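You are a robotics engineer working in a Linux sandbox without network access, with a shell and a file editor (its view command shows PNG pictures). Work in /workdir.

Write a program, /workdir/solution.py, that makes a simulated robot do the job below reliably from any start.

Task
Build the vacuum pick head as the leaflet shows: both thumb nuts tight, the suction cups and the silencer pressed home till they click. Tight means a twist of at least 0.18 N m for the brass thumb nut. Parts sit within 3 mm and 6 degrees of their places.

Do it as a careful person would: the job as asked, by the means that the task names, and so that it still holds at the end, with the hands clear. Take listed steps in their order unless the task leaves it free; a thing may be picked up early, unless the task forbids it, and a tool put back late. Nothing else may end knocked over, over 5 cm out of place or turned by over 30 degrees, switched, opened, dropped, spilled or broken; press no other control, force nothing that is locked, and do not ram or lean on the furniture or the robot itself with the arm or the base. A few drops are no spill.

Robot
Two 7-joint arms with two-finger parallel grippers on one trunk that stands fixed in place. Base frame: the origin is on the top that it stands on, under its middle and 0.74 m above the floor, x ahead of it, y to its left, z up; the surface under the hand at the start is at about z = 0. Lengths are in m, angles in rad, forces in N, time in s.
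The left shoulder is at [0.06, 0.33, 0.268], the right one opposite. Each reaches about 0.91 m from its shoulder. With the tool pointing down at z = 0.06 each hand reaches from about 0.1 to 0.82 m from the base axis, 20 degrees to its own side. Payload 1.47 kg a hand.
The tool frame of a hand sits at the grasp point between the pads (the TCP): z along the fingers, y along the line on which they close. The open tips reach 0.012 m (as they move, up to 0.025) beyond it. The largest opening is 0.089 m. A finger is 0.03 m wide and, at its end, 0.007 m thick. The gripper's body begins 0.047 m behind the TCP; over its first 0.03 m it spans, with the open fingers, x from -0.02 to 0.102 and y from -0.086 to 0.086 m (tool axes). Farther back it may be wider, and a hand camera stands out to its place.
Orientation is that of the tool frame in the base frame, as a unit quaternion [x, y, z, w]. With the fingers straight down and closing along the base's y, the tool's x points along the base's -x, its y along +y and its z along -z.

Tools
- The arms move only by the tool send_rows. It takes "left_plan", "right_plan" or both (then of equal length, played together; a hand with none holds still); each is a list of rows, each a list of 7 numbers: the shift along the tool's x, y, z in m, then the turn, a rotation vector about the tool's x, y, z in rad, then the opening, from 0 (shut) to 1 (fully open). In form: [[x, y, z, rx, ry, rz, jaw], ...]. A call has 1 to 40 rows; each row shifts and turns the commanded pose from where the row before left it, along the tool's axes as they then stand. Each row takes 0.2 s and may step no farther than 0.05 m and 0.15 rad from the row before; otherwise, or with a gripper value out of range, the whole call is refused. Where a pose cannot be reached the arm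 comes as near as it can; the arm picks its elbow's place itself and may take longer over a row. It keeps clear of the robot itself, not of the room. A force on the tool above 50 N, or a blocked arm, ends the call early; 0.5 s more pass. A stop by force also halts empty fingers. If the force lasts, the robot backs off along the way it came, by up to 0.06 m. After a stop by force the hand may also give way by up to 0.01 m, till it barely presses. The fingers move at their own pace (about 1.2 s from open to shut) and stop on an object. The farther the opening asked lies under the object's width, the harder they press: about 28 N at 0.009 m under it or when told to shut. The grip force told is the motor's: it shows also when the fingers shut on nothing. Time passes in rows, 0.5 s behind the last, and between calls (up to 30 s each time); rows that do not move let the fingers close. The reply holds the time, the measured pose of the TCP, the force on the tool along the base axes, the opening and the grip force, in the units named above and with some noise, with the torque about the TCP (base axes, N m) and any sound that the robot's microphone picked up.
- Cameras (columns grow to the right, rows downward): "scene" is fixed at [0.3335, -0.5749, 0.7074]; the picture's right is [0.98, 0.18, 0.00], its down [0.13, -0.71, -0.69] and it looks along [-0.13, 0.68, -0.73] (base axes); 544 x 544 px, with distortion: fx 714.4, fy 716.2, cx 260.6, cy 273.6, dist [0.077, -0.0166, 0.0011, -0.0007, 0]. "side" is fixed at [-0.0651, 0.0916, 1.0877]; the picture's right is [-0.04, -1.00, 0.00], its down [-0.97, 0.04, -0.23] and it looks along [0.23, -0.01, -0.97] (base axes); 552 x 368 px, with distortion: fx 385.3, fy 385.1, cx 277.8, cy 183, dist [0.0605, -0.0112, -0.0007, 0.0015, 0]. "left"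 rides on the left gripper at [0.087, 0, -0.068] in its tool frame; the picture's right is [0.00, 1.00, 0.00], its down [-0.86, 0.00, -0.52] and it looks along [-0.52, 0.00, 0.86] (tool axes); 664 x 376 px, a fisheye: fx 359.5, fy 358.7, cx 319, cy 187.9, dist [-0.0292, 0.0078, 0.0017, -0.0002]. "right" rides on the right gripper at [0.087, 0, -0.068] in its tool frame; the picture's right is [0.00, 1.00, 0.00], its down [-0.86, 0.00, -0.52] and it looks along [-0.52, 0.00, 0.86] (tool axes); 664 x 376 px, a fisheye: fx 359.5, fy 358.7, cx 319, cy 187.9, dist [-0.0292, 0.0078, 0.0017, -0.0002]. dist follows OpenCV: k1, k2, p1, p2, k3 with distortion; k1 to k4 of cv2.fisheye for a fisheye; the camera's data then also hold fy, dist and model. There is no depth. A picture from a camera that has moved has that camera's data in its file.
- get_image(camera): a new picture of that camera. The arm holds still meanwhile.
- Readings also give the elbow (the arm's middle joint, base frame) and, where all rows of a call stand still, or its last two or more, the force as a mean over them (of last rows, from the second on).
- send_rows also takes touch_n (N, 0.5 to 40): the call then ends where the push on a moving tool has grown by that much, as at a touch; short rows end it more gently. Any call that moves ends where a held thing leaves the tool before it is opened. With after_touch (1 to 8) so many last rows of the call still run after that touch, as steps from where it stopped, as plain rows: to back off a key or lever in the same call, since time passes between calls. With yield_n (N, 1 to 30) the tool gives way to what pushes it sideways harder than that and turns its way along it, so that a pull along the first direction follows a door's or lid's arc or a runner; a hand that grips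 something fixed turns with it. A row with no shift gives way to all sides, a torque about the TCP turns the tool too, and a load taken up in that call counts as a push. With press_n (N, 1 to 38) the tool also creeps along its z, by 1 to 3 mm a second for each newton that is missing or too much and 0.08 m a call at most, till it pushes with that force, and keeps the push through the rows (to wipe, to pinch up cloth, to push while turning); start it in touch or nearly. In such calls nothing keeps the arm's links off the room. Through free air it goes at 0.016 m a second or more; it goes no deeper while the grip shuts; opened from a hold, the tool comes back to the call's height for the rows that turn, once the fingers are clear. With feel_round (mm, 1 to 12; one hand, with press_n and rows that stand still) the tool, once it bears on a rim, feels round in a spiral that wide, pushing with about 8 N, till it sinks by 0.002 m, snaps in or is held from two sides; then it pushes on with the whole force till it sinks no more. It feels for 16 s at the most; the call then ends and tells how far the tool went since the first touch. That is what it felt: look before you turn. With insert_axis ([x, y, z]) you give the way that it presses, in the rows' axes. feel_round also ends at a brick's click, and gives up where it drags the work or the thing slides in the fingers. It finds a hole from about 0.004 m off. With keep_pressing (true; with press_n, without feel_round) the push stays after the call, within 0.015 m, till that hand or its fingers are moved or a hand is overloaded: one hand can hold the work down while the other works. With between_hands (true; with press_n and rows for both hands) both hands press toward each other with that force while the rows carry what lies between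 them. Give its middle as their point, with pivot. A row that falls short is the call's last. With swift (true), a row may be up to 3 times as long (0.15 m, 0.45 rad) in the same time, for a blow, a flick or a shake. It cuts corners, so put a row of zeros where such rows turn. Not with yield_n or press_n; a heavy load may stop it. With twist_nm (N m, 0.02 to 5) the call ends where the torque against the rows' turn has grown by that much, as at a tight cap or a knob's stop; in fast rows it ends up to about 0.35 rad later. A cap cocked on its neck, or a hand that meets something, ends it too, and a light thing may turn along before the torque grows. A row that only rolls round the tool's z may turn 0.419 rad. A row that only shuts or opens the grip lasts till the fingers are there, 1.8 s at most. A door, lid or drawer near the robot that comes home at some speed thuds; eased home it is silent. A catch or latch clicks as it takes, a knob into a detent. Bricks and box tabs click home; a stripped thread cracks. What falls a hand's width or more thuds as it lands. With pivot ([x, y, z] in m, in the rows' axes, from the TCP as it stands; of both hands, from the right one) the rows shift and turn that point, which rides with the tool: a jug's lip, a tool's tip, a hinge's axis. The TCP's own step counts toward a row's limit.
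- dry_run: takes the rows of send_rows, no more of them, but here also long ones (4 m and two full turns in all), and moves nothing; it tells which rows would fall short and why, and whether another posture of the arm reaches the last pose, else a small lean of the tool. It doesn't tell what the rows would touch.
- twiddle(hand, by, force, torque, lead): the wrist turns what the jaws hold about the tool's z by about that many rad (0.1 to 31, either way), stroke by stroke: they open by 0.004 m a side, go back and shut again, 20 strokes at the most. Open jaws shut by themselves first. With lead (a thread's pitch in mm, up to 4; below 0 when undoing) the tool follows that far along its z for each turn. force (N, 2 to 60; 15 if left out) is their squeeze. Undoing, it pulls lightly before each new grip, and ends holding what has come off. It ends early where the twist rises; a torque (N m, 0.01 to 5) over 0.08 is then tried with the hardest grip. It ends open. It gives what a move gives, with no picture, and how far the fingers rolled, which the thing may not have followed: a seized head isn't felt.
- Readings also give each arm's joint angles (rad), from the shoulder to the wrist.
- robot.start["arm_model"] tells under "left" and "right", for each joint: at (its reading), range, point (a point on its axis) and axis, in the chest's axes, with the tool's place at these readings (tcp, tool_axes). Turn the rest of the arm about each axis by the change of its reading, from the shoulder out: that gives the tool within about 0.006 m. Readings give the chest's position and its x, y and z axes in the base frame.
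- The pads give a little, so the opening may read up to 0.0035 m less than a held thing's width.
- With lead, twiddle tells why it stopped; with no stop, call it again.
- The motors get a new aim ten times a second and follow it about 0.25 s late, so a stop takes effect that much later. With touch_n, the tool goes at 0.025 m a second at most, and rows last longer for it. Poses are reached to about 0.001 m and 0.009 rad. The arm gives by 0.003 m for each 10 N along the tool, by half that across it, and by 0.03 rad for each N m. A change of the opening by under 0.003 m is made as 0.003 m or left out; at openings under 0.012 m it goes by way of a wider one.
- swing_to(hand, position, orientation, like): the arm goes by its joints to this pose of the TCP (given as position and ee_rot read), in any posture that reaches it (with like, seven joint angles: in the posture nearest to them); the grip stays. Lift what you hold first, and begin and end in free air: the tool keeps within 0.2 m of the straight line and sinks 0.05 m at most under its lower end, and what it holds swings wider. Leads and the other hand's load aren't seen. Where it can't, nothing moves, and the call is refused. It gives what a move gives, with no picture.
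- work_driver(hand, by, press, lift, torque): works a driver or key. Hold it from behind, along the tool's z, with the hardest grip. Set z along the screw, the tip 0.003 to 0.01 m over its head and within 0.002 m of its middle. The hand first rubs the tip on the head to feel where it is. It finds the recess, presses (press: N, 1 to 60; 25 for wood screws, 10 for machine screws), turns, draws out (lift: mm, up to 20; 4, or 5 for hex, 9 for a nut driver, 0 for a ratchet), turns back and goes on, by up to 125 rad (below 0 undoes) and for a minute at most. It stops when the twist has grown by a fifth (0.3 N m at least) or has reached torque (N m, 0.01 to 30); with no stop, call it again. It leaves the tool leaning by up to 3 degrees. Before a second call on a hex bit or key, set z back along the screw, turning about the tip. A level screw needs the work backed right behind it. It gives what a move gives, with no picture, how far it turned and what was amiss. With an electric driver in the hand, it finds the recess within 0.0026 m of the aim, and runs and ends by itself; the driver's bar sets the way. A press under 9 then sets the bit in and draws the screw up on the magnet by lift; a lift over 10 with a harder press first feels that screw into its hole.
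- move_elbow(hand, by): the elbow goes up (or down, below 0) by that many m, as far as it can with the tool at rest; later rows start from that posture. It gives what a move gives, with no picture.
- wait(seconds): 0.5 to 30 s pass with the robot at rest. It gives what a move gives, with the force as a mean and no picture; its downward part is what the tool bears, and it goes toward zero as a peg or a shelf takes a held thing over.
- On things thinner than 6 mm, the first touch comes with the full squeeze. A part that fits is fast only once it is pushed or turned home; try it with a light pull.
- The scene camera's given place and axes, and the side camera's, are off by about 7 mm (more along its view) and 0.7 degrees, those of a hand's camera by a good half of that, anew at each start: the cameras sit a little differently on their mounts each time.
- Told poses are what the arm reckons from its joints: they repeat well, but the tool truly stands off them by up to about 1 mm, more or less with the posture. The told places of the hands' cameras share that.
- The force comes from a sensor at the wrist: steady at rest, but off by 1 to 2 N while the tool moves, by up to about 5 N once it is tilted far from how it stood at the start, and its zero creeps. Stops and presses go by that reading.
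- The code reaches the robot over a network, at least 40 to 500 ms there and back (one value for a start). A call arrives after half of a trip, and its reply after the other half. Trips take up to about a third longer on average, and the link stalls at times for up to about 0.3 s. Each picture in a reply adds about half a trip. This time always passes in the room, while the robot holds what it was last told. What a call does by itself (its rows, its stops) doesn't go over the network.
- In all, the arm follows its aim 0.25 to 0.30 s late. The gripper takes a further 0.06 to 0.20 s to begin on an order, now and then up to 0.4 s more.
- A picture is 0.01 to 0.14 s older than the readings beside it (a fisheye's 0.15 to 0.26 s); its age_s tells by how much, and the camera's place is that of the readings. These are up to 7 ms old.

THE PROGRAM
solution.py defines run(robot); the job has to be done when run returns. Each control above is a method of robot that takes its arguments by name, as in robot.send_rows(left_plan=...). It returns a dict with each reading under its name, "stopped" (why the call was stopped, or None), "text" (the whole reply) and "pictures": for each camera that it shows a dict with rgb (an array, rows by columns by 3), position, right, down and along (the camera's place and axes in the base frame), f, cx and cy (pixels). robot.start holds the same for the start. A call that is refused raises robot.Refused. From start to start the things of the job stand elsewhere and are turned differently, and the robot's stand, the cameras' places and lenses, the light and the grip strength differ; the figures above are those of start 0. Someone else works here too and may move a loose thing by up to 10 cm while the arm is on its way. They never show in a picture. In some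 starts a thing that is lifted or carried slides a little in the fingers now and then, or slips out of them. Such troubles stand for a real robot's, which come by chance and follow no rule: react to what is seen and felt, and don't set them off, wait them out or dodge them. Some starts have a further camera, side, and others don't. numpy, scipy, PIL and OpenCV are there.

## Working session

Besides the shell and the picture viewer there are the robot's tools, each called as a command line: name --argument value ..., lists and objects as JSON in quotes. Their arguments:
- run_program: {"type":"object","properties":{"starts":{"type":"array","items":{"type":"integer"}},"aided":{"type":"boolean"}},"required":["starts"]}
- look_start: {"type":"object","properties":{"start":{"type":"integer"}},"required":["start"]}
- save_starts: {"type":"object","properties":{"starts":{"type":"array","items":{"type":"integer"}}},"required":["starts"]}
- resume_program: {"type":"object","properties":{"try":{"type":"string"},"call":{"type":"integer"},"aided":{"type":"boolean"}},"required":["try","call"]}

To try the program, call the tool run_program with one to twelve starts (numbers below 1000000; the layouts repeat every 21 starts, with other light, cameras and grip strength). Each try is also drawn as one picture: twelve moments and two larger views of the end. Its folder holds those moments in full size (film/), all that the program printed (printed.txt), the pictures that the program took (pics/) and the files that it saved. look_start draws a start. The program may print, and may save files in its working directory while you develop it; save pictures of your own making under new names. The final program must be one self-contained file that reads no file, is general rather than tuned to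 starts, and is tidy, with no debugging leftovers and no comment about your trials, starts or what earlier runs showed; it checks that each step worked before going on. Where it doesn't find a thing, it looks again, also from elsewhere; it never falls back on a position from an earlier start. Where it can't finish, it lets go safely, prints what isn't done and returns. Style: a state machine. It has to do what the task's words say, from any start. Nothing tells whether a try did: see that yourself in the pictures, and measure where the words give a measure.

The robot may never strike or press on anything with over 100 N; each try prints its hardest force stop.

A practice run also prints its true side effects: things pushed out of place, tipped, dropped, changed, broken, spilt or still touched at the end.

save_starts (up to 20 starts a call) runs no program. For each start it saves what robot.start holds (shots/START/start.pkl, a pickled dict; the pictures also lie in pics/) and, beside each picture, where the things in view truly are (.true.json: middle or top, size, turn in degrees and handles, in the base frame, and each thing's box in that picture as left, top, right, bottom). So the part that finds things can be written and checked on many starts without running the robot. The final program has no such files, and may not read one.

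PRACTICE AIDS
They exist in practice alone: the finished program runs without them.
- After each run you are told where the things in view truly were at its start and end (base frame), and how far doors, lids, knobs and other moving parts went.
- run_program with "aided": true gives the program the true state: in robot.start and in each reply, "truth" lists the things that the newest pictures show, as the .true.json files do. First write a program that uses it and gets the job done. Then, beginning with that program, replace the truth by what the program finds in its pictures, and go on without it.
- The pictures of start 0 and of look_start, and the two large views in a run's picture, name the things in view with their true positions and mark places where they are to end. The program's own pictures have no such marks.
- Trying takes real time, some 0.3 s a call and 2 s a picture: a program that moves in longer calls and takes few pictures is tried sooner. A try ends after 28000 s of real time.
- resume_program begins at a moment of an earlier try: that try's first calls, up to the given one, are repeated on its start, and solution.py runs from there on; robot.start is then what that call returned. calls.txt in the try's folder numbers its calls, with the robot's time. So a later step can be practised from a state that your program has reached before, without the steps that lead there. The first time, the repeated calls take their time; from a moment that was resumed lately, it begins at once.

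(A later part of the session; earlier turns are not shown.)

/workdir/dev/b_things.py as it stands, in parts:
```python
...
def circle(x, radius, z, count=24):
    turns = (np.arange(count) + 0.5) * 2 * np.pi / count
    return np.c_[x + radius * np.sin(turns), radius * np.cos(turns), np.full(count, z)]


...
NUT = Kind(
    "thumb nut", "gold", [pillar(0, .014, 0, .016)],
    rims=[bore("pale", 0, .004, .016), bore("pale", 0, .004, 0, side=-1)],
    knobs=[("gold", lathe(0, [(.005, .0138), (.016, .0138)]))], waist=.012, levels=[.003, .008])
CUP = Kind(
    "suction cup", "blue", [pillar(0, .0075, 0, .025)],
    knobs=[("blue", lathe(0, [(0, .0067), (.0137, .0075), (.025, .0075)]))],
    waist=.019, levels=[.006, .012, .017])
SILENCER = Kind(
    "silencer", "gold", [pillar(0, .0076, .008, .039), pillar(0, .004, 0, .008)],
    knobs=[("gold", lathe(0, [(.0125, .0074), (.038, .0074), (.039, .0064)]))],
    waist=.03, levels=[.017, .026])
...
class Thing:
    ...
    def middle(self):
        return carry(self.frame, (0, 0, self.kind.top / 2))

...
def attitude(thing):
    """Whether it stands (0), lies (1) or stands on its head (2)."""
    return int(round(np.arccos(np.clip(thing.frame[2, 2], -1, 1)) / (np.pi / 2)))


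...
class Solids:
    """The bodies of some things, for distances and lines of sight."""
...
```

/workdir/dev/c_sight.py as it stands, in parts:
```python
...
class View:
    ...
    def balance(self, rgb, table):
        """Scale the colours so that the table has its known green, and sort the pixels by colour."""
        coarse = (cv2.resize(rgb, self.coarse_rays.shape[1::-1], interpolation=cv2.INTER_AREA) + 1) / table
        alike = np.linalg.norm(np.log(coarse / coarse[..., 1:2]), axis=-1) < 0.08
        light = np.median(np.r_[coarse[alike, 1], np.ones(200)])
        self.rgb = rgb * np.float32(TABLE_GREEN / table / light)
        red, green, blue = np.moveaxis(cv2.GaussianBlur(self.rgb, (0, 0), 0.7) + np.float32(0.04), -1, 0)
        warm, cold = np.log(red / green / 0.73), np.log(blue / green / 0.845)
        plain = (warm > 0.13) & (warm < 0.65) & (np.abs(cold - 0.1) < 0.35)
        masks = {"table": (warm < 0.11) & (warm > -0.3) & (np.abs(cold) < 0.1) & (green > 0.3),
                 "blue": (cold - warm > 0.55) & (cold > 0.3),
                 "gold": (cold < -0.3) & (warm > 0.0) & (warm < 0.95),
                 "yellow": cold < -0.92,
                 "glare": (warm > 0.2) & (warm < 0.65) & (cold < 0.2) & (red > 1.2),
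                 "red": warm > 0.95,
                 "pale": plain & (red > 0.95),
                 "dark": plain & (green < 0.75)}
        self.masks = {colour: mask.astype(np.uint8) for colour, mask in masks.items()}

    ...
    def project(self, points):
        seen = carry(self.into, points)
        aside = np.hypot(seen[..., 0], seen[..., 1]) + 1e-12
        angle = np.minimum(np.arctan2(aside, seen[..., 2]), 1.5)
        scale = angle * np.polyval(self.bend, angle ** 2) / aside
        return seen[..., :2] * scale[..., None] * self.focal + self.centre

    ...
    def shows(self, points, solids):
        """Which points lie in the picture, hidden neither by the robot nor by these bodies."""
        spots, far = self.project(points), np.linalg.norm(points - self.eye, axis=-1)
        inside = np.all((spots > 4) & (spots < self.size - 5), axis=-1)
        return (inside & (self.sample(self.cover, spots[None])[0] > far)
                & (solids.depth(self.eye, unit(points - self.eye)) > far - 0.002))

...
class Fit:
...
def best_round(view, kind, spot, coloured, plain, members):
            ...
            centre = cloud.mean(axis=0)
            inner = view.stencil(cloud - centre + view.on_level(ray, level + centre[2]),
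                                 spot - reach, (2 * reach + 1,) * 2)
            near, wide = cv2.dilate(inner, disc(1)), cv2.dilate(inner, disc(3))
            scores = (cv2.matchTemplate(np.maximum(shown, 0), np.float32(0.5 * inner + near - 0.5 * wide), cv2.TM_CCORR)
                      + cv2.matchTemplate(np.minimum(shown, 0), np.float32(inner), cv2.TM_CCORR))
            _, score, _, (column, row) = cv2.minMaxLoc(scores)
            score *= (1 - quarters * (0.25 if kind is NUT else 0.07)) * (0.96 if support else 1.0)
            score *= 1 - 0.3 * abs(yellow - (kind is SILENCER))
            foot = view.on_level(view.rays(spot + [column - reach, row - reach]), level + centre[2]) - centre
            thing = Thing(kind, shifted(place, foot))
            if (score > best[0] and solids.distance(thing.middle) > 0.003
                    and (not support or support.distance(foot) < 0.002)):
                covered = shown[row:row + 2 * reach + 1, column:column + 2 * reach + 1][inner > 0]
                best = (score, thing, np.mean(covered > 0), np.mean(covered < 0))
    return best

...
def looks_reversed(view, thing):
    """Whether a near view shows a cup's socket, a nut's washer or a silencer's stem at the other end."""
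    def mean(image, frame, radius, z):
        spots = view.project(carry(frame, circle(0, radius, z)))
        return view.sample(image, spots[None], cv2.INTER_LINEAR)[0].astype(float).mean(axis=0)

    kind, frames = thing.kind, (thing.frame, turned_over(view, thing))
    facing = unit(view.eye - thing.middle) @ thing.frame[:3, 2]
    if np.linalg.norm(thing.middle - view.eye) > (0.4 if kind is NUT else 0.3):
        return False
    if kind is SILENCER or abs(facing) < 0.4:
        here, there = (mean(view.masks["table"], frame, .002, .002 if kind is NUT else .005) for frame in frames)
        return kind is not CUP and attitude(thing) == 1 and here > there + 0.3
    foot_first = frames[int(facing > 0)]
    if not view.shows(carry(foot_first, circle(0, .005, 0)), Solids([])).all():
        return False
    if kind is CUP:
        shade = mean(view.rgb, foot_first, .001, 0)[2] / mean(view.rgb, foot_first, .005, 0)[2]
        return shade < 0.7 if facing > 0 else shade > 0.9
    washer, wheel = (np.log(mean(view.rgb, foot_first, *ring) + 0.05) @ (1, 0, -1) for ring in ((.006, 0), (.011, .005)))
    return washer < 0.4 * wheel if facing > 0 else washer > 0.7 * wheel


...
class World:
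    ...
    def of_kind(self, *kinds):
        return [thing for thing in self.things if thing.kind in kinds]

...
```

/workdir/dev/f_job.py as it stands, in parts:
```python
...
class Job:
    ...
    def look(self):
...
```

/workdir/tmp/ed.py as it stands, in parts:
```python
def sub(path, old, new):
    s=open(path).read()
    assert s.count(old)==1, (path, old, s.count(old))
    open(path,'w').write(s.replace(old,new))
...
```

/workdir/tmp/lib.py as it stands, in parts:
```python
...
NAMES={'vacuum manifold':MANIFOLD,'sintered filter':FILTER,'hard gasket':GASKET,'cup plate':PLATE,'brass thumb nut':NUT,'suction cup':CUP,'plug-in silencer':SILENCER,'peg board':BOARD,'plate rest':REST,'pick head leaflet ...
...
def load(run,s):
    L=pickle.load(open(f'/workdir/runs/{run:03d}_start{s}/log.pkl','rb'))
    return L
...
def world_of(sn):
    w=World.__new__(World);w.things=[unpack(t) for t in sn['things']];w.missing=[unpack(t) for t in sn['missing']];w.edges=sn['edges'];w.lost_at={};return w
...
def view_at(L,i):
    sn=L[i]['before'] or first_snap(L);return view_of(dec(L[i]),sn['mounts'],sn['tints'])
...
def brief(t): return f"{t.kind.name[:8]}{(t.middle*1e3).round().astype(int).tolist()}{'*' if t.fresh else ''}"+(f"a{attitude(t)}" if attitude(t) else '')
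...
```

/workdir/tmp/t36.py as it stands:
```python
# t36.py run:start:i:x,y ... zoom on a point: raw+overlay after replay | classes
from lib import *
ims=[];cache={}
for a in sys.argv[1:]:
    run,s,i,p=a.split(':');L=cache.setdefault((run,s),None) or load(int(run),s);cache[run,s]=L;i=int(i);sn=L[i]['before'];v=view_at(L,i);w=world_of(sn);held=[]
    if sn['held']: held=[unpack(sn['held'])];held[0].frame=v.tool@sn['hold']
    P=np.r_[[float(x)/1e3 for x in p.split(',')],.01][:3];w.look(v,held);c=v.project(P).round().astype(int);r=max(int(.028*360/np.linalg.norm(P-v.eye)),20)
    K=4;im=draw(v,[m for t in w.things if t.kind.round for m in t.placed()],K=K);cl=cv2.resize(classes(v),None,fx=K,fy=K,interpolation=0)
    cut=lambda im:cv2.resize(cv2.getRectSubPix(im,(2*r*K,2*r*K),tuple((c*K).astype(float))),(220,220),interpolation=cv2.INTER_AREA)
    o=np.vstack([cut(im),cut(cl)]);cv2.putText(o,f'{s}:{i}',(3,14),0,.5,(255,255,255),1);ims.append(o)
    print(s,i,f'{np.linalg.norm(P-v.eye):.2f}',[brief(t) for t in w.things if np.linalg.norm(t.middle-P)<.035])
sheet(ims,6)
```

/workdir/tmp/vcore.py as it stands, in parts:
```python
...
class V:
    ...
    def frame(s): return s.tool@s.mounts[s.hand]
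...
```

View /workdir/tmp/m.png

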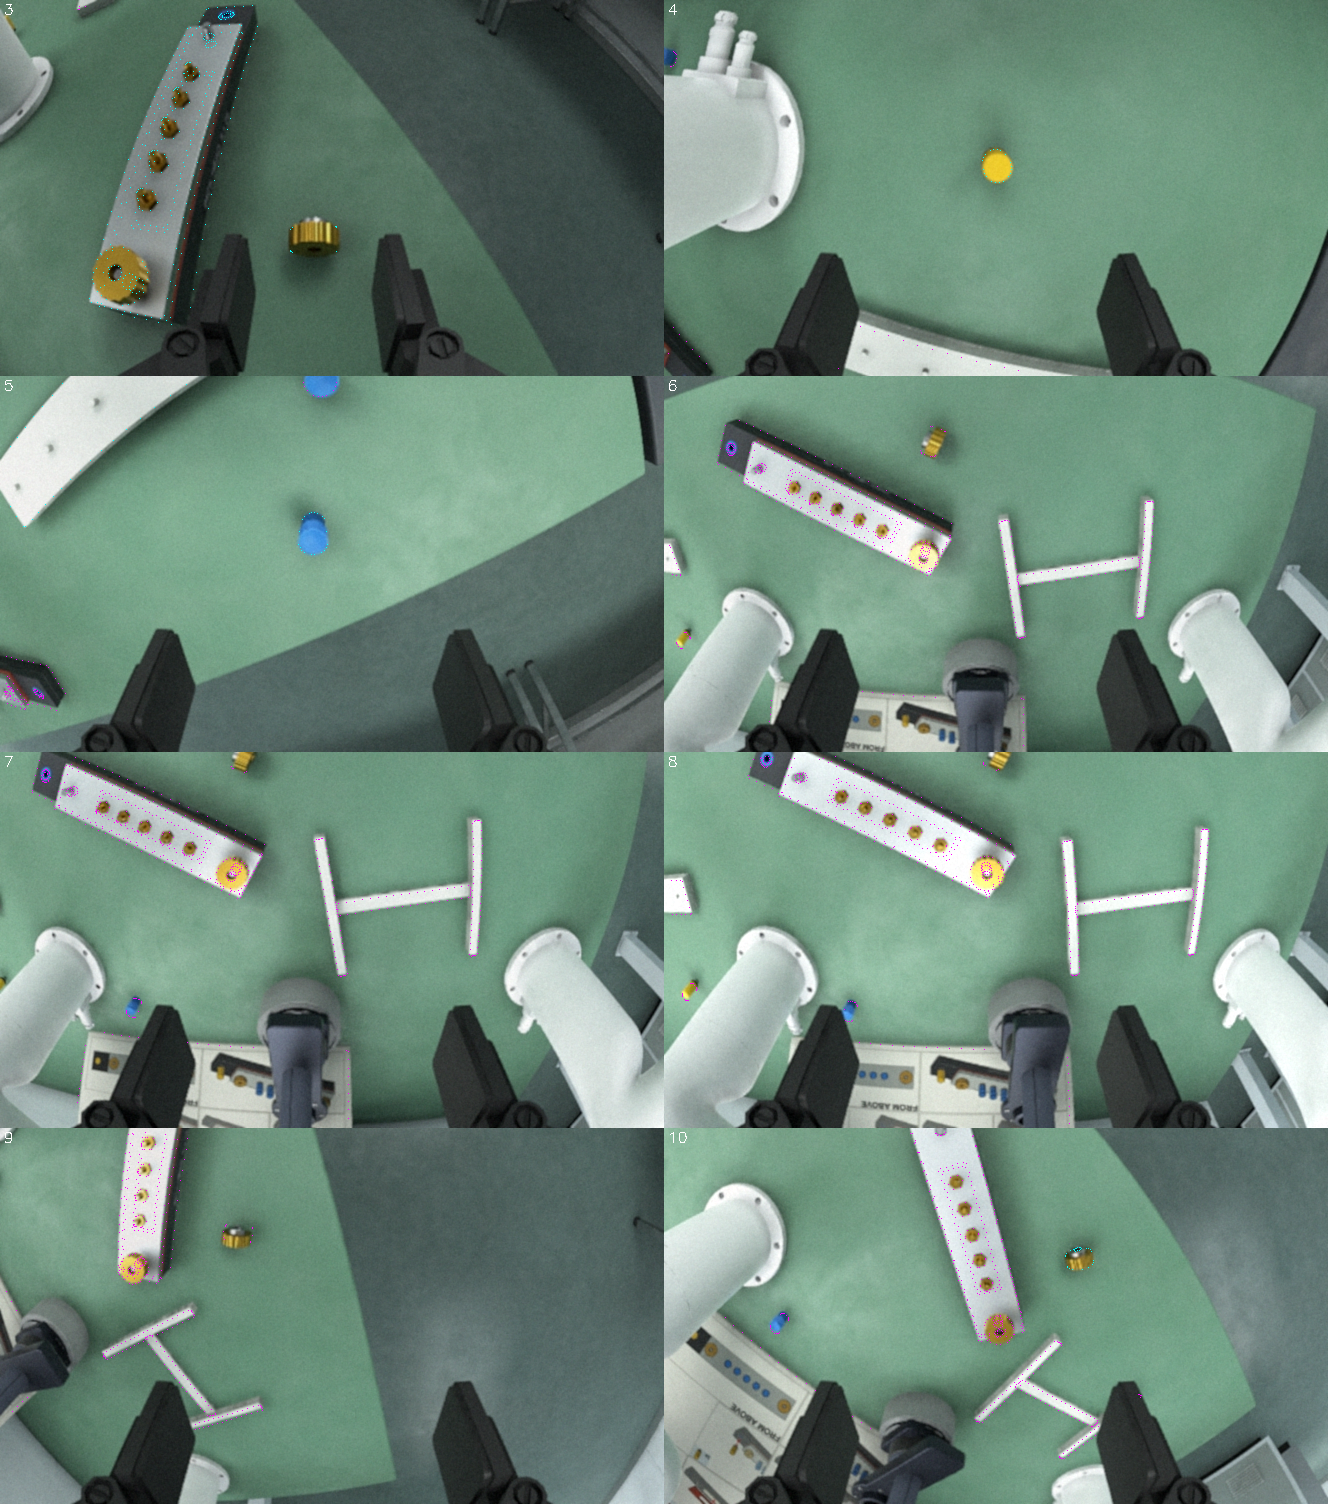

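```bash
cd /workdir/tmp && export OMP_NUM_THREADS=1 && python t36.py 17:19:2:302,44 17:19:3:302,44 17:19:6:302,44 17:19:9:302,44 17:19:10:302,44 17:19:37:302,44 17:19:39:302,44 17:19:40:302,44 17:19:41:302,44 17:19:46:283,-36 17:19:50:283,-36 17:19:63:283,-36
```

```text
19 2 0.20 ['thumb nu[303, 44, 14]*a1']
19 3 0.21 ['silencer[308, 43, 8]*a1']
19 6 0.34 ['silencer[308, 43, 8]a1']
19 9 0.36 ['silencer[308, 43, 8]a1']
19 10 0.37 ['thumb nu[303, 44, 14]*a1']
19 37 0.20 ['silencer[307, 38, 19]*']
19 39 0.21 ['silencer[309, 42, 8]*a1']
19 40 0.28 ['thumb nu[300, 40, 14]*a1']
19 41 0.21 ['thumb nu[300, 39, 14]*a1']
19 46 0.21 ['silencer[287, -39, 8]*a1']
19 50 0.19 ['silencer[282, -43, 8]*a1']
19 63 0.20 ['thumb nu[278, -39, 14]*a1']
```

View /workdir/tmp/m.png

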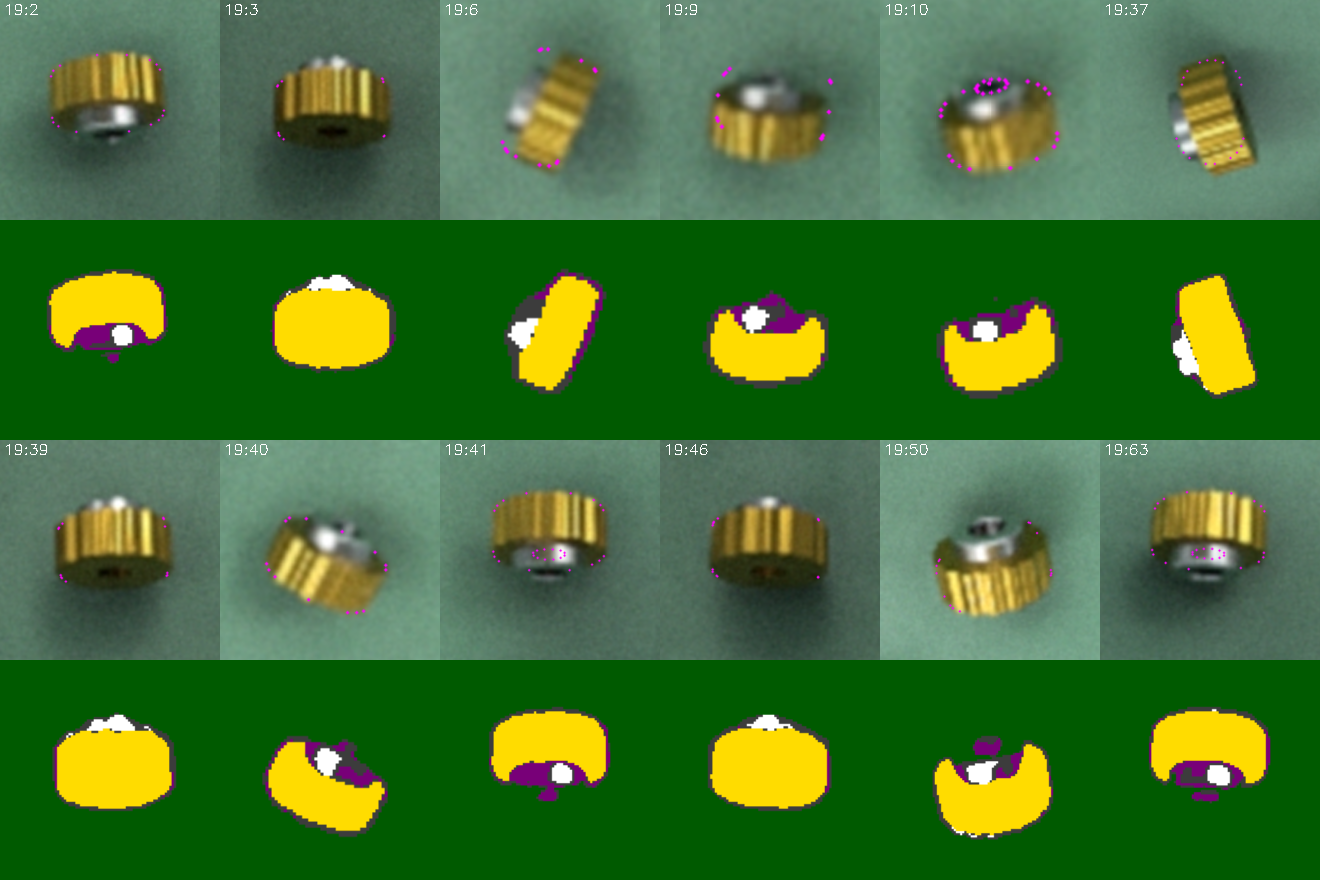

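```bash
cd /workdir/tmp && export OMP_NUM_THREADS=1 && ls ../runs | tr '\n' ' ' && cat > t53.py <<'E'
# dataset of gold blobs: crops of balanced rgb + masks
from lib import *
out=[]
for d in sorted(glob.glob('/workdir/runs/01[1267]_start*')):
    run,s=d.split('/')[-1].split('_start')
    try: L=load(int(run),s)
    except Exception as e: continue
    for i,l in enumerate(L):
        if not l.get('truth'): continue
        c=[t for t in l['truth'] if NAMES.get(t['name']) in (NUT,SILENCER) and t['centre'][2]<.03]
        if not c: continue
        try: v=view_at(L,i)
        except Exception as e: continue
        n,lab=cv2.connectedComponents(v.masks['gold'])
        for t in c:
            P=np.array(t['centre'])+[0,0,.005];far=np.linalg.norm(P-v.eye)
            if far>.6 or not v.shows(P[None],Solids([]))[0]: continue
            u=v.project(P);r=int(.022*360/far)
            if (u<r+1).any() or (u>v.size-r-2).any(): continue
            x,y=u.round().astype(int);sl=np.s_[y-r:y+r+1,x-r:x+r+1]
            if v.masks['gold'][sl].sum()<.06*(2*r)**2: continue
            out.append(dict(id=f'{run}:{s}:{i}',kind=NAMES[t['name']].name,tilt=t['tilt'],far=far,rgb=v.rgb[sl].astype(np.float16),gold=v.masks['gold'][sl].copy(),yellow=v.masks['yellow'][sl].copy()))
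        l['pic'].pop('rgb',None)
    print(d[-12:],len(out),flush=True)
pickle.dump(out,open('gold.pkl','wb'))
E
timeout 560 python t53.py | tail -3
```

```text
003_start16 004_start8 005_start0 005_start5 006_start10 007_start10 008_start10 008_start14 008_start31 008_start52 008_start73 008_start94 009_start21 009_start22 009_start23 009_start24 009_start25 009_start26 009_start27 009_start28 009_start29 009_start30 009_start32 010_start31 010_start33 010_start34 010_start35 010_start36 010_start37 010_start38 010_start39 010_start40 010_start41 011_start0 011_start10 011_start11 011_start16 011_start8 012_start0 012_start1 012_start12 012_start13 012_start16 012_start2 012_start3 012_start4 012_start5 012_start8 013_start1 014_start1 015_start14 015_start15 015_start17 015_start18 015_start19 015_start20 015_start3 015_start6 015_start7 015_start9 016_start14 016_start15 016_start17 016_start18 016_start19 016_start20 016_start3 016_start6 016_start7 016_start9 017_start19 s/016_start7 884
s/016_start9 916
/017_start19 978
```

```bash
cd /workdir/tmp && export OMP_NUM_THREADS=1 && cat > t54.py <<'E'
import pickle,numpy as np,cv2
import matplotlib; 
E
python t54.py 2>&1 | tail -1; cat > t54.py <<'E'
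import pickle,numpy as np,cv2
D=pickle.load(open('gold.pkl','rb'))
rows=[]
for d in D:
    rgb=d['rgb'].astype(np.float32);m=d['gold']
    n,lab=cv2.connectedComponents(m);c=m.shape[0]//2
    yy,xx=np.nonzero(m);k=np.argmin((yy-c)**2+(xx-c)**2);m=(lab==lab[yy[k],xx[k]]).astype(np.uint8)
    dt=cv2.distanceTransform(m,cv2.DIST_L2,3);core=dt>max(1.9,.4*dt.max())
    if core.sum()<4: continue
    r,g,b=np.moveaxis(cv2.GaussianBlur(rgb,(0,0),.7)+.04,-1,0)
    warm,cold=np.log(r/g/.73),np.log(b/g/.845)
    lg=np.log(rgb[...,1]+.04);grad=np.hypot(cv2.Sobel(lg,-1,1,0),cv2.Sobel(lg,-1,0,1))/8
    rows.append((d['kind'][:3],d['tilt'],d['far'],np.median(warm[core]),np.median(cold[core]),np.median(g[core]),np.median(grad[core]),d['yellow'][core].mean(),np.median(np.log((rgb[...,2]+.002)/rgb[...,1])[core]),d['id']))
import collections
G=collections.defaultdict(list)
for r in rows: G[r[0],int(round(r[1]/90)),r[2]>.3].append(r[3:9])
for k in sorted(G):
    a=np.array(G[k]);print(k,len(a))
    for n,name in enumerate(['warm','cold','green','grad','yellow','rawcold']): print('   ',name,np.percentile(a[:,n],[0,2,10,50,90,98,100]).round(2))
im=np.zeros((700,1400,3),np.uint8)
for r in rows:
    col=(0,255,255) if r[0]=='sil' else (255,100,0) if r[1]<45 else (0,0,255)
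    cv2.circle(im,(int((r[4]+2)*350),int(700-r[5]*300)),2,col,-1)
    cv2.circle(im,(700+int((r[4]+2)*350),int(700-r[3]*900)),2,col,-1)
cv2.imwrite('m.png',im)
E
python t54.py
```

```text
ModuleNotFoundError: No module named 'matplotlib'
('sil', 0, np.False_) 99
    warm [0.35 0.4  0.43 0.44 0.47 0.48 0.48]
    cold [-1.37 -1.33 -1.29 -1.23 -1.18 -1.   -0.99]
    green [0.72 0.77 0.85 1.03 1.4  1.47 1.52]
    grad [0.   0.01 0.01 0.01 0.02 0.03 0.04]
    yellow [0.86 0.95 1.   1.   1.   1.   1.  ]
    rawcold [-1.69 -1.68 -1.61 -1.52 -1.45 -1.23 -1.21]
('sil', 0, np.True_) 274
    warm [0.36 0.4  0.42 0.44 0.46 0.47 0.5 ]
    cold [-1.38 -1.33 -1.28 -1.19 -1.06 -0.93 -0.68]
    green [0.6  0.78 0.88 1.03 1.35 1.51 1.62]
    grad [0.01 0.01 0.02 0.03 0.05 0.07 0.14]
    yellow [0.   0.5  0.74 0.97 1.   1.   1.  ]
    rawcold [-1.8  -1.68 -1.61 -1.49 -1.37 -1.19 -0.94]
('thu', 0, np.False_) 144
    warm [0.29 0.31 0.39 0.5  0.53 0.71 0.78]
    cold [-1.98 -1.82 -0.9  -0.8  -0.63 -0.48 -0.46]
    green [0.34 0.36 0.61 0.98 1.72 2.09 2.37]
    grad [0.01 0.01 0.01 0.01 0.04 0.07 0.29]
    yellow [0.   0.   0.02 0.13 0.44 1.   1.  ]
    rawcold [-3.83 -3.41 -1.22 -1.03 -0.83 -0.66 -0.64]
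('thu', 0, np.True_) 335
    warm [0.27 0.31 0.34 0.48 0.51 0.52 0.53]
    cold [-1.18 -1.06 -0.86 -0.77 -0.64 -0.49 -0.37]
    green [0.46 0.49 0.58 0.87 1.53 1.9  2.14]
    grad [0.01 0.02 0.03 0.07 0.15 0.21 0.6 ]
    yellow [0.   0.   0.05 0.15 0.46 0.62 0.76]
    rawcold [-1.69 -1.49 -1.25 -1.01 -0.85 -0.67 -0.55]
('thu', 1, np.False_) 23
    warm [0.41 0.42 0.43 0.44 0.47 0.48 0.49]
    cold [-0.83 -0.82 -0.8  -0.77 -0.71 -0.64 -0.62]
    green [0.77 0.78 0.81 0.96 1.08 1.08 1.08]
    grad [0.05 0.05 0.05 0.07 0.1  0.11 0.11]
    yellow [0.   0.   0.   0.08 0.16 0.17 0.18]
    rawcold [-1.08 -1.07 -1.06 -1.02 -0.95 -0.88 -0.86]
('thu', 1, np.True_) 32
    warm [0.29 0.31 0.35 0.44 0.46 0.47 0.47]
    cold [-1.03 -0.92 -0.8  -0.71 -0.63 -0.62 -0.61]
    green [0.48 0.49 0.64 0.87 1.   1.02 1.03]
    grad [0.04 0.05 0.06 0.07 0.12 0.14 0.14]
    yellow [0.   0.   0.   0.   0.18 0.5  0.83]
    rawcold [-1.41 -1.28 -1.11 -0.97 -0.87 -0.86 -0.85]
('thu', 2, np.False_) 36
    warm [0.08 0.1  0.12 0.17 0.39 0.43 0.47]
    cold [-0.93 -0.93 -0.9  -0.77 -0.62 -0.53 -0.48]
    green [0.11 0.11 0.16 0.18 0.5  0.6  0.72]
    grad [0.03 0.03 0.03 0.05 0.08 0.11 0.12]
    yellow [0.   0.   0.   0.   0.48 0.51 0.52]
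    rawcold [-1.97 -1.96 -1.81 -1.4  -1.18 -1.11 -1.06]
('thu', 2, np.True_) 8
    warm [0.33 0.33 0.34 0.38 0.45 0.45 0.45]
    cold [-1.02 -1.02 -0.99 -0.9  -0.8  -0.76 -0.76]
    green [0.4  0.41 0.43 0.49 0.53 0.55 0.55]
    grad [0.05 0.06 0.06 0.08 0.09 0.1  0.1 ]
    yellow [0.25 0.25 0.26 0.45 0.62 0.63 0.64]
    rawcold [-1.51 -1.51 -1.49 -1.31 -1.09 -1.05 -1.04]
```

View /workdir/tmp/m.png

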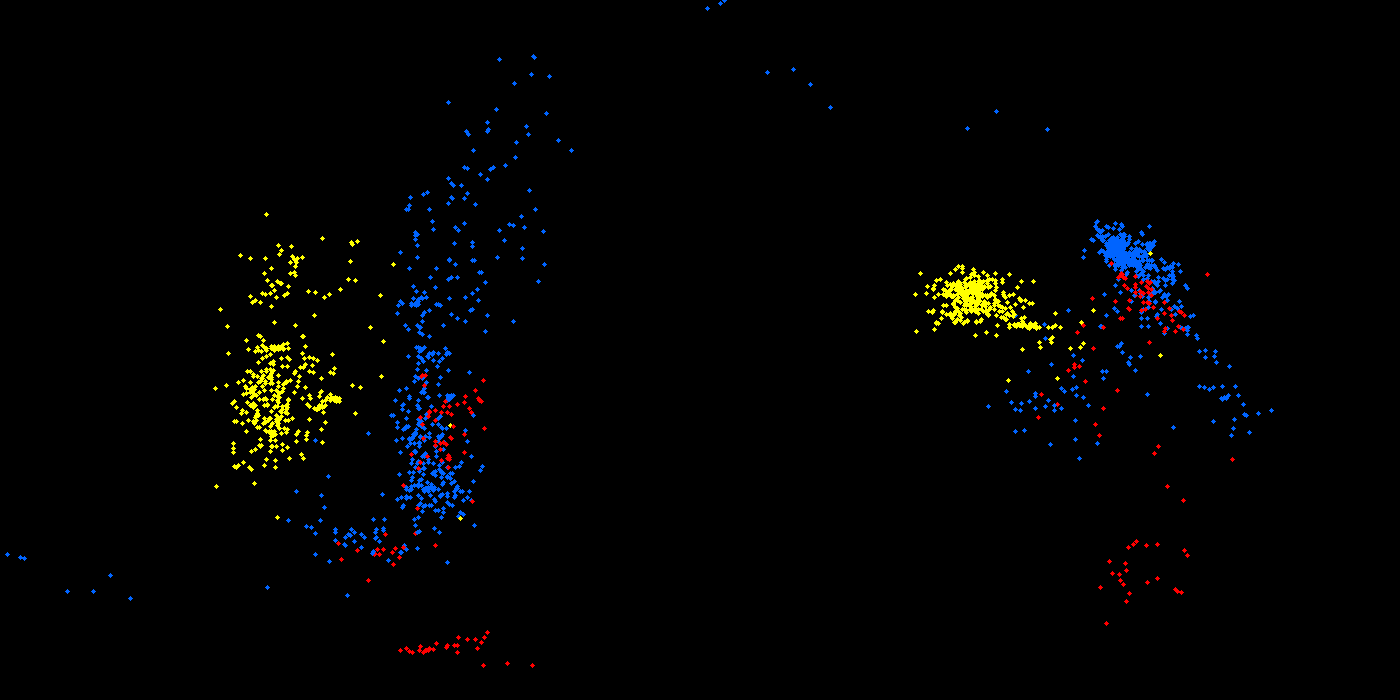

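```bash
cd /workdir/tmp && export OMP_NUM_THREADS=1 && cat ed.py && cat > t55.py <<'E'
import pickle,numpy as np,cv2,collections
D=pickle.load(open('gold.pkl','rb'))
for thr,gthr in ((-.92,0),(-.92,.55),(-.92,.65),(-.95,.6),(-.9,.7)):
  G=collections.defaultdict(list)
  for d in D:
    rgb=d['rgb'].astype(np.float32);m=d['gold']
    n,lab=cv2.connectedComponents(m);c=m.shape[0]//2
    yy,xx=np.nonzero(m);k=np.argmin((yy-c)**2+(xx-c)**2);m=(lab==lab[yy[k],xx[k]]).astype(np.uint8)
    dt=cv2.distanceTransform(m,cv2.DIST_L2,3);_,th,_,(x,y)=cv2.minMaxLoc(dt)
    if th<2.5: continue
    r,g,b=np.moveaxis(cv2.GaussianBlur(rgb,(0,0),.7)+.04,-1,0)
    cold=np.log(b/g/.845);Y=(cold<thr)&(g>gthr)
    yy,xx=np.mgrid[:m.shape[0],:m.shape[1]];disc=np.hypot(xx-x,yy-y)<.7*th
    G[d['kind'][:3],int(round(d['tilt']/90))>0].append((Y[y-2:y+3,x-2:x+3].mean(),Y[disc].mean(),d['id'],round(d['far'],2)))
  print(thr,gthr)
  for k in sorted(G):
    a=np.array([r[:2] for r in G[k]]);print('  ',k,len(a),np.percentile(a[:,0],[0,1,5,50,95,99,100]).round(2),np.percentile(a[:,1],[0,1,5,50,95,99,100]).round(2))
  print([r[1:] for k in G for r in G[k] if (r[1]>.45)!=(k[0]=='sil')][:12])
E
python t55.py
```

```text
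def sub(path, old, new):
    s=open(path).read()
    assert s.count(old)==1, (path, old, s.count(old))
    open(path,'w').write(s.replace(old,new))
def between(path, start, end, new):
    s=open(path).read()
    assert s.count(start)==1,(start,s.count(start))
    a=s.index(start); b=s.index(end,a+1)
    open(path,'w').write(s[:a]+new+s[b:])
A,B,C,D,E,F=['/workdir/dev/'+n for n in 'a_head.py b_things.py c_sight.py d_plan.py e_arms.py f_job.py'.split()]
-0.92 0
   ('sil', False) 373 [nan nan nan nan nan nan nan] [0.   0.39 0.8  0.99 1.   1.   1.  ]
   ('thu', False) 479 [0.   0.   0.   0.12 0.8  1.   1.  ] [0.   0.   0.   0.16 0.62 1.   1.  ]
   ('thu', True) 96 [0.  0.  0.  0.  0.8 1.  1. ] [0.   0.   0.   0.   0.69 0.77 0.83]
[(np.float64(0.5254237288135594), '011:0:17', np.float64(0.37)), (np.float64(0.48672566371681414), '011:10:11', np.float64(0.31)), (np.float64(0.7555555555555555), '011:11:23', np.float64(0.44)), (np.float64(0.9887640449438202), '011:16:8', np.float64(0.23)), (np.float64(0.4927536231884058), '011:8:16', np.float64(0.51)), (np.float64(0.5087719298245614), '011:8:17', np.float64(0.52)), (np.float64(1.0), '011:8:18', np.float64(0.2)), (np.float64(0.7567567567567568), '011:8:25', np.float64(0.2)), (np.float64(0.673469387755102), '012:13:9', np.float64(0.43)), (np.float64(0.5730337078651685), '012:13:10', np.float64(0.42)), (np.float64(0.9662921348314607), '012:16:8', np.float64(0.23)), (np.float64(0.9459459459459459), '012:16:28', np.float64(0.2))]
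-0.92 0.55
   ('sil', False) 373 [nan nan nan nan nan nan nan] [0.   0.36 0.8  0.99 1.   1.   1.  ]
   ('thu', False) 479 [0.   0.   0.   0.   0.28 0.73 0.92] [0.   0.   0.   0.04 0.33 0.57 0.78]
   ('thu', True) 96 [0.   0.   0.   0.   0.2  0.44 0.48] [0.   0.   0.   0.   0.17 0.26 0.28]
[(np.float64(0.6956521739130435), '012:16:28', np.float64(0.45)), (np.float64(0.6376811594202898), '012:16:29', np.float64(0.45)), (np.float64(0.463768115942029), '012:16:30', np.float64(0.45)), (np.float64(0.47619047619047616), '012:2:14', np.float64(0.6)), (np.float64(0.7777777777777778), '012:4:22', np.float64(0.45)), (np.float64(0.5675675675675675), '012:4:26', np.float64(0.57)), (np.float64(0.48514851485148514), '012:8:30', np.float64(0.46)), (np.float64(0.48514851485148514), '012:8:31', np.float64(0.46)), (np.float64(0.48), '016:14:32', np.float64(0.58)), (np.float64(0.5279503105590062), '016:15:28', np.float64(0.48)), (np.float64(0.5938104448742747), '016:17:62', np.float64(0.23)), (np.float64(0.4810810810810811), '016:18:15', np.float64(0.37))]
-0.92 0.65
   ('sil', False) 373 [nan nan nan nan nan nan nan] [0.   0.24 0.8  0.99 1.   1.   1.  ]
   ('thu', False) 479 [0.   0.   0.   0.   0.08 0.4  0.8 ] [0.   0.   0.   0.   0.1  0.29 0.64]
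   ('thu', True) 96 [0.   0.   0.   0.   0.04 0.44 0.44] [0.   0.   0.   0.   0.16 0.23 0.28]
[(np.float64(0.5217391304347826), '012:16:28', np.float64(0.45)), (np.float64(0.6376811594202898), '012:16:29', np.float64(0.45)), (np.float64(0.463768115942029), '012:16:30', np.float64(0.45)), (np.float64(0.3188405797101449), '011:0:7', np.float64(0.44)), (np.float64(0.4492753623188406), '012:0:7', np.float64(0.44)), (np.float64(0.44), '012:4:22', np.float64(0.47)), (np.float64(0.04), '016:15:27', np.float64(0.39)), (np.float64(0.026785714285714284), '016:15:28', np.float64(0.4)), (np.float64(0.0), '016:17:68', np.float64(0.34)), (np.float64(0.0), '016:3:58', np.float64(0.55))]
-0.95 0.6
   ('sil', False) 373 [nan nan nan nan nan nan nan] [0.   0.25 0.74 0.99 1.   1.   1.  ]
   ('thu', False) 479 [0.   0.   0.   0.   0.16 0.39 0.92] [0.   0.   0.   0.01 0.15 0.44 0.73]
   ('thu', True) 96 [0.   0.   0.   0.   0.06 0.37 0.48] [0.   0.   0.   0.   0.11 0.19 0.23]
[(np.float64(0.6956521739130435), '012:16:28', np.float64(0.45)), (np.float64(0.6376811594202898), '012:16:29', np.float64(0.45)), (np.float64(0.7333333333333333), '012:4:22', np.float64(0.45)), (np.float64(0.504835589941973), '016:17:62', np.float64(0.23)), (np.float64(0.30434782608695654), '011:0:7', np.float64(0.44)), (np.float64(0.43478260869565216), '012:0:7', np.float64(0.44)), (np.float64(0.36), '012:4:22', np.float64(0.47)), (np.float64(0.44), '012:4:25', np.float64(0.46)), (np.float64(0.1), '016:15:27', np.float64(0.39)), (np.float64(0.08928571428571429), '016:15:28', np.float64(0.4)), (np.float64(0.0), '016:17:68', np.float64(0.34)), (np.float64(0.0), '016:3:58', np.float64(0.55))]
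-0.9 0.7
   ('sil', False) 373 [nan nan nan nan nan nan nan] [0.   0.23 0.81 0.99 1.   1.   1.  ]
   ('thu', False) 479 [0.   0.   0.   0.   0.08 0.25 0.8 ] [0.   0.   0.   0.   0.07 0.15 0.68]
   ('thu', True) 96 [0.   0.   0.   0.   0.16 0.32 0.32] [0.   0.   0.   0.   0.15 0.22 0.25]
[(np.float64(0.6811594202898551), '012:16:29', np.float64(0.45)), (np.float64(0.5217391304347826), '012:16:30', np.float64(0.45)), (np.float64(0.3188405797101449), '011:0:7', np.float64(0.44)), (np.float64(0.4492753623188406), '012:0:7', np.float64(0.44)), (np.float64(0.01), '016:15:27', np.float64(0.39)), (np.float64(0.008928571428571428), '016:15:28', np.float64(0.4)), (np.float64(0.0), '016:17:68', np.float64(0.34)), (np.float64(0.3711340206185567), '016:20:35', np.float64(0.38)), (np.float64(0.0), '016:3:58', np.float64(0.55))]/workdir/tmp/t55.py:14: RuntimeWarning: Mean of empty slice.
  G[d['kind'][:3],int(round(d['tilt']/90))>0].append((Y[y-2:y+3,x-2:x+3].mean(),Y[disc].mean(),d['id'],round(d['far'],2)))
numpy/_core/_methods.py:144: RuntimeWarning: invalid value encountered in scalar divide
  ret = ret.dtype.type(ret / rcount)
```

```bash
cd /workdir/tmp && export OMP_NUM_THREADS=1 && python - <<'E'
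from ed import *
sub(C,'''"yellow": cold < -0.92,''','''"yellow": (cold < -0.92) & (green > 0.65),''')
sub(C,'''                 "pale": plain & (red > 0.95),
''','''                 "grey": plain,
                 "pale": plain & (red > 0.95),
''')
sub(C,'score *= 1 - 0.3 * abs(yellow - (kind is SILENCER))','score *= 1 - 0.45 * abs(yellow - (kind is SILENCER))')
sub(C,'''    if kind is SILENCER or abs(facing) < 0.4:
        here, there = (mean(view.masks["table"], frame, .002, .002 if kind is NUT else .005) for frame in frames)
        return kind is not CUP and attitude(thing) == 1 and here > there + 0.3
''','''    if kind is NUT and attitude(thing) == 1:
        here, there = (mean(view.masks["grey"], frame, .007, .002) for frame in frames)
        return there > here + 0.1
    if kind is SILENCER or abs(facing) < 0.4:
        here, there = (mean(view.masks["table"], frame, .002, .005) for frame in frames)
        return kind is SILENCER and attitude(thing) == 1 and here > there + 0.3
''')
E
cat > t56.py <<'E'
# replay sequentially with the new code, nut belief
from lib import *
L=load(int(sys.argv[1]),sys.argv[2])
for i,l in enumerate(L):
    sn=l['before']
    if not sn or sn['held']: continue
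    v=view_at(L,i);w=world_of(sn);w.things=[t for t in w.things if not t.kind.round];w.look(v,[])
    tr=[(np.round(np.array(t['centre'])*1e3).astype(int).tolist(),t['tilt'],t['yaw']) for t in l['truth'] or [] if t['name']=='brass thumb nut' and t['centre'][2]<.035]
    o=[brief(t)+f" ax{t.frame[:2,2].round(1).tolist()} {t.seen_from:.2f}" for t in w.of_kind(NUT,SILENCER) if abs(t.middle[1])<.2 and t.middle[0]>.2]
    if o: print(i,o,tr)
E
python t56.py 17 19
```

```text
0 ['thumb nu[300, 40, 8]*a2 ax[0.0, -0.0] 0.20'] []
2 ['thumb nu[303, 43, 14]*a1 ax[-0.4, -0.9] 0.20'] [([302, 44, 14], 90, -26.0)]
3 ['silencer[308, 43, 8]*a1 ax[-0.9, 0.4] 0.21'] [([302, 44, 14], 90, -26.0)]
6 ['thumb nu[304, 45, 14]*a1 ax[-0.5, -0.9] 0.34'] [([302, 44, 14], 90, -26.0)]
7 ['thumb nu[305, 44, 14]*a1 ax[-0.5, -0.9] 0.57'] [([302, 44, 14], 90, -26.0)]
8 ['thumb nu[305, 42, 14]*a1 ax[-0.5, -0.9] 0.60'] [([302, 44, 14], 90, -26.0)]
9 ['thumb nu[302, 45, 14]*a1 ax[-0.5, -0.9] 0.35'] [([302, 44, 14], 90, -26.0)]
10 ['thumb nu[303, 44, 14]*a1 ax[-0.5, -0.9] 0.36'] [([302, 44, 14], 90, -26.0)]
11 ['silencer[308, 42, 8]*a1 ax[-0.9, 0.4] 0.21'] [([302, 44, 14], 90, -26.0)]
12 ['thumb nu[303, 44, 14]*a1 ax[-0.4, -0.9] 0.33'] [([302, 44, 14], 90, -26.0)]
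14 ['thumb nu[303, 44, 14]*a1 ax[-0.5, -0.9] 0.34'] [([302, 44, 14], 90, -26.0)]
15 ['thumb nu[303, 45, 14]*a1 ax[-0.5, -0.9] 0.35'] [([302, 44, 14], 90, -26.0)]
16 ['thumb nu[303, 44, 14]*a1 ax[-0.5, -0.9] 0.35'] [([302, 44, 14], 90, -26.0)]
17 ['thumb nu[304, 45, 8]* ax[0.0, 0.0] 0.40'] [([302, 44, 14], 90, -26.0)]
18 ['thumb nu[303, 44, 14]*a1 ax[-0.4, -0.9] 0.36'] [([302, 44, 14], 90, -26.0)]
19 ['silencer[308, 42, 8]*a1 ax[-0.9, 0.4] 0.21'] [([302, 44, 14], 90, -26.0)]
20 ['thumb nu[303, 46, 14]*a1 ax[-0.5, -0.9] 0.33'] [([302, 44, 14], 90, -26.0)]
22 ['thumb nu[302, 44, 14]*a1 ax[-0.5, -0.9] 0.35'] [([302, 44, 14], 90, -26.0)]
23 ['thumb nu[303, 44, 14]*a1 ax[-0.5, -0.9] 0.34'] [([302, 44, 14], 90, -26.0)]
24 ['thumb nu[301, 45, 14]*a1 ax[-0.4, -0.9] 0.37'] [([302, 44, 14], 90, -26.0)]
25 ['silencer[303, 34, 8]*a1 ax[-0.7, 0.7] 0.41'] [([302, 44, 14], 90, -26.0)]
26 ['silencer[307, 34, 19]* ax[0.0, 0.0] 0.42'] [([302, 44, 14], 90, -26.0)]
29 ['silencer[305, 32, 8]*a1 ax[-0.8, 0.6] 0.44'] [([302, 44, 14], 90, -26.0)]
30 ['silencer[304, 32, 8]*a1 ax[-0.8, 0.6] 0.45'] [([302, 44, 14], 90, -26.0)]
32 ['silencer[306, 32, 8]*a1 ax[-0.7, 0.7] 0.46'] [([302, 44, 14], 90, -26.0)]
34 ['silencer[304, 30, 8]*a1 ax[-0.8, 0.6] 0.50'] [([302, 44, 14], 90, -26.0)]
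36 ['thumb nu[303, 45, 8]* ax[0.0, 0.0] 0.58'] [([302, 44, 14], 90, -26.0)]
37 ['thumb nu[302, 45, 14]*a1 ax[-0.5, -0.9] 0.19'] [([302, 44, 14], 90, -26.0)]
38 ['thumb nu[303, 45, 14]*a1 ax[-0.5, -0.9] 0.27'] [([302, 44, 14], 90, -26.0)]
39 ['silencer[309, 42, 8]*a1 ax[-0.9, 0.4] 0.21'] [([302, 44, 14], 90, -26.0)]
40 ['thumb nu[302, 44, 14]*a1 ax[-0.4, -0.9] 0.27'] [([302, 44, 14], 90, -26.0)]
41 ['thumb nu[302, 43, 14]*a1 ax[-0.5, -0.9] 0.20'] [([302, 44, 14], 90, -26.0)]
43 ['thumb nu[300, 1, 8]*a2 ax[0.0, -0.0] 0.19'] [([299, 1, 8], 180, -73.0)]
45 ['thumb nu[282, -37, 14]*a1 ax[-0.8, -0.6] 0.20'] [([283, -36, 14], 90, -59.0)]
46 ['silencer[287, -39, 8]*a1 ax[-0.5, 0.9] 0.21'] [([283, -36, 14], 90, -59.0)]
47 ['thumb nu[282, -35, 14]*a1 ax[-0.9, -0.5] 0.31'] [([283, -36, 14], 90, -59.0)]
48 ['silencer[288, -41, 8]*a1 ax[-0.5, 0.9] 0.21'] [([283, -36, 14], 90, -59.0)]
49 ['thumb nu[283, -35, 14]*a1 ax[-0.9, -0.5] 0.31'] [([283, -36, 14], 90, -59.0)]
50 ['silencer[282, -43, 8]*a1 ax[-0.7, 0.7] 0.20'] [([283, -36, 14], 90, -59.0)]
51 ['silencer[281, -45, 8]*a1 ax[-0.5, 0.9] 0.31'] [([283, -36, 14], 90, -59.0)]
52 ['silencer[278, -46, 8]*a1 ax[-0.1, 1.0] 0.43'] [([283, -36, 14], 90, -59.0)]
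53 ['thumb nu[282, -36, 14]*a1 ax[-0.9, -0.4] 0.38'] [([283, -36, 14], 90, -59.0)]
54 ['thumb nu[278, -38, 14]*a1 ax[0.9, 0.4] 0.41'] [([283, -36, 14], 90, -59.0)]
55 ['silencer[285, -45, 8]*a1 ax[-0.6, 0.8] 0.35'] [([283, -36, 14], 90, -59.0)]
56 ['thumb nu[276, -37, 14]*a1 ax[0.9, 0.3] 0.46'] [([283, -36, 14], 90, -59.0)]
57 ['thumb nu[277, -36, 14]*a1 ax[0.9, 0.4] 0.51'] [([283, -36, 14], 90, -59.0)]
59 ['thumb nu[283, -36, 8]* ax[0.0, 0.0] 0.41'] [([283, -36, 14], 90, -59.0)]
60 ['thumb nu[282, -36, 14]*a1 ax[-0.8, -0.6] 0.20'] [([283, -36, 14], 90, -59.0)]
61 ['silencer[280, -45, 8]*a1 ax[-0.5, 0.9] 0.20'] [([283, -36, 14], 90, -59.0)]
62 ['thumb nu[284, -36, 14]*a1 ax[-0.8, -0.5] 0.27'] [([283, -36, 14], 90, -59.0)]
63 ['thumb nu[282, -37, 14]*a1 ax[-0.8, -0.6] 0.20'] [([283, -36, 14], 90, -59.0)]
65 ['thumb nu[280, -80, 8]*a2 ax[0.0, -0.0] 0.19'] [([280, -80, 8], 180, -45.0)]
66 ['thumb nu[281, -80, 8]*a2 ax[0.0, -0.0] 0.19'] [([280, -80, 8], 180, -45.0)]
68 ['thumb nu[283, -119, 14]*a1 ax[-0.9, -0.3] 0.20'] [([284, -118, 14], 90, -74.0)]
69 ['silencer[287, -124, 8]*a1 ax[-0.2, 1.0] 0.21'] [([284, -118, 14], 90, -74.0)]
70 ['thumb nu[283, -119, 14]*a1 ax[-1.0, -0.0] 0.30'] [([284, -118, 14], 90, -74.0)]
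71 ['silencer[279, -126, 8]*a1 ax[-0.2, 1.0] 0.21'] [([284, -118, 14], 90, -74.0)]
72 ['silencer[285, -129, 8]*a1 ax[-0.3, 0.9] 0.31'] [([284, -118, 14], 90, -74.0)]
73 ['thumb nu[284, -117, 14]*a1 ax[-0.9, -0.4] 0.39'] [([284, -118, 14], 90, -74.0)]
74 ['thumb nu[278, -120, 14]*a1 ax[0.9, 0.4] 0.42'] [([284, -118, 14], 90, -74.0)]
75 ['thumb nu[278, -120, 14]*a1 ax[0.9, 0.3] 0.45'] [([284, -118, 14], 90, -74.0)]
76 ['silencer[288, -127, 8]*a1 ax[-0.5, 0.9] 0.44'] [([284, -118, 14], 90, -74.0)]
77 ['thumb nu[278, -120, 14]*a1 ax[1.0, 0.3] 0.46'] [([284, -118, 14], 90, -74.0)]
```

```bash
cd /workdir/tmp && export OMP_NUM_THREADS=1 && cat > t57.py <<'E'
from lib import *
import lib
L=load(int(sys.argv[1]),sys.argv[2])
br=lib.best_round;ft=lib.fit
def br2(view,kind,spot,*a):
    r=br(view,kind,spot,*a)
    if kind is not CUP: print('   guess',kind.name,spot,round(r[0]),r[1] and brief(r[1]),round(r[2],2),round(r[3],2))
    return r
def ft2(s,*a,**k):
    r=ft(s,*a,**k)
    if s[0][1][0][0] in (NUT,SILENCER): print('   fit',s[0][1][0][0].name,round(r.quality,2))
    return r
lib.best_round=br2;lib.fit=ft2
for i in map(int,sys.argv[3].split(',')):
    print(i);sn=L[i]['before'];v=view_at(L,i);w=world_of(sn);w.things=[t for t in w.things if not t.kind.round];w.look(v,[])
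E
python t57.py 17 19 3,25,50,71
```

```text
3
   guess thumb nut [313. 236.] 1288 thumb nu[302, 44, 8] 0.79 0.17
   guess silencer [313. 236.] 617 silencer[309, 44, 8]a1 0.99 0.0
   fit thumb nut 0.16
   fit silencer 0.88
25
   guess thumb nut [347. 209.] 238 thumb nu[299, 39, 8] 0.66 0.24
   guess silencer [347. 209.] 170 silencer[303, 33, 8]a1 0.92 0.02
   fit silencer 0.87
   guess thumb nut [ 31. 205.] 0 thumb nu[-77, 162, 18]a1 0.0 0.0
   guess silencer [ 31. 205.] 0 silencer[-72, 159, 12]a1 0.0 0.0
   guess thumb nut [ 53. 231.] 0 thumb nu[-75, 120, 18]a1 0.0 0.0
   guess silencer [ 53. 231.] 0 silencer[-75, 117, 12]a1 0.0 0.0
   guess thumb nut [ 57. 252.] 0 thumb nu[-72, 91, 18]a1 0.0 0.0
   guess silencer [ 57. 252.] 0 silencer[-74, 100, 19] 0.0 0.0
50
   guess thumb nut [316. 177.] 1310 thumb nu[280, -38, 8] 0.75 0.2
   guess silencer [316. 177.] 697 silencer[281, -44, 8]a1 0.97 0.01
   fit silencer 0.71
71
   guess thumb nut [314. 237.] 781 thumb nu[278, -120, 14]a1 0.91 0.04
   guess silencer [314. 237.] 894 silencer[279, -126, 8]a1 0.98 0.01
   fit silencer 0.59
   guess thumb nut [  0. 133.] 110 thumb nu[184, -450, 8] 0.22 0.0
   guess silencer [  0. 133.] 55 silencer[187, -433, 20] 0.22 0.01
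   guess thumb nut [  0. 120.] 107 thumb nu[184, -448, 8] 0.25 0.01
   guess silencer [  0. 120.] 53 silencer[189, -428, 19] 0.25 0.03
```

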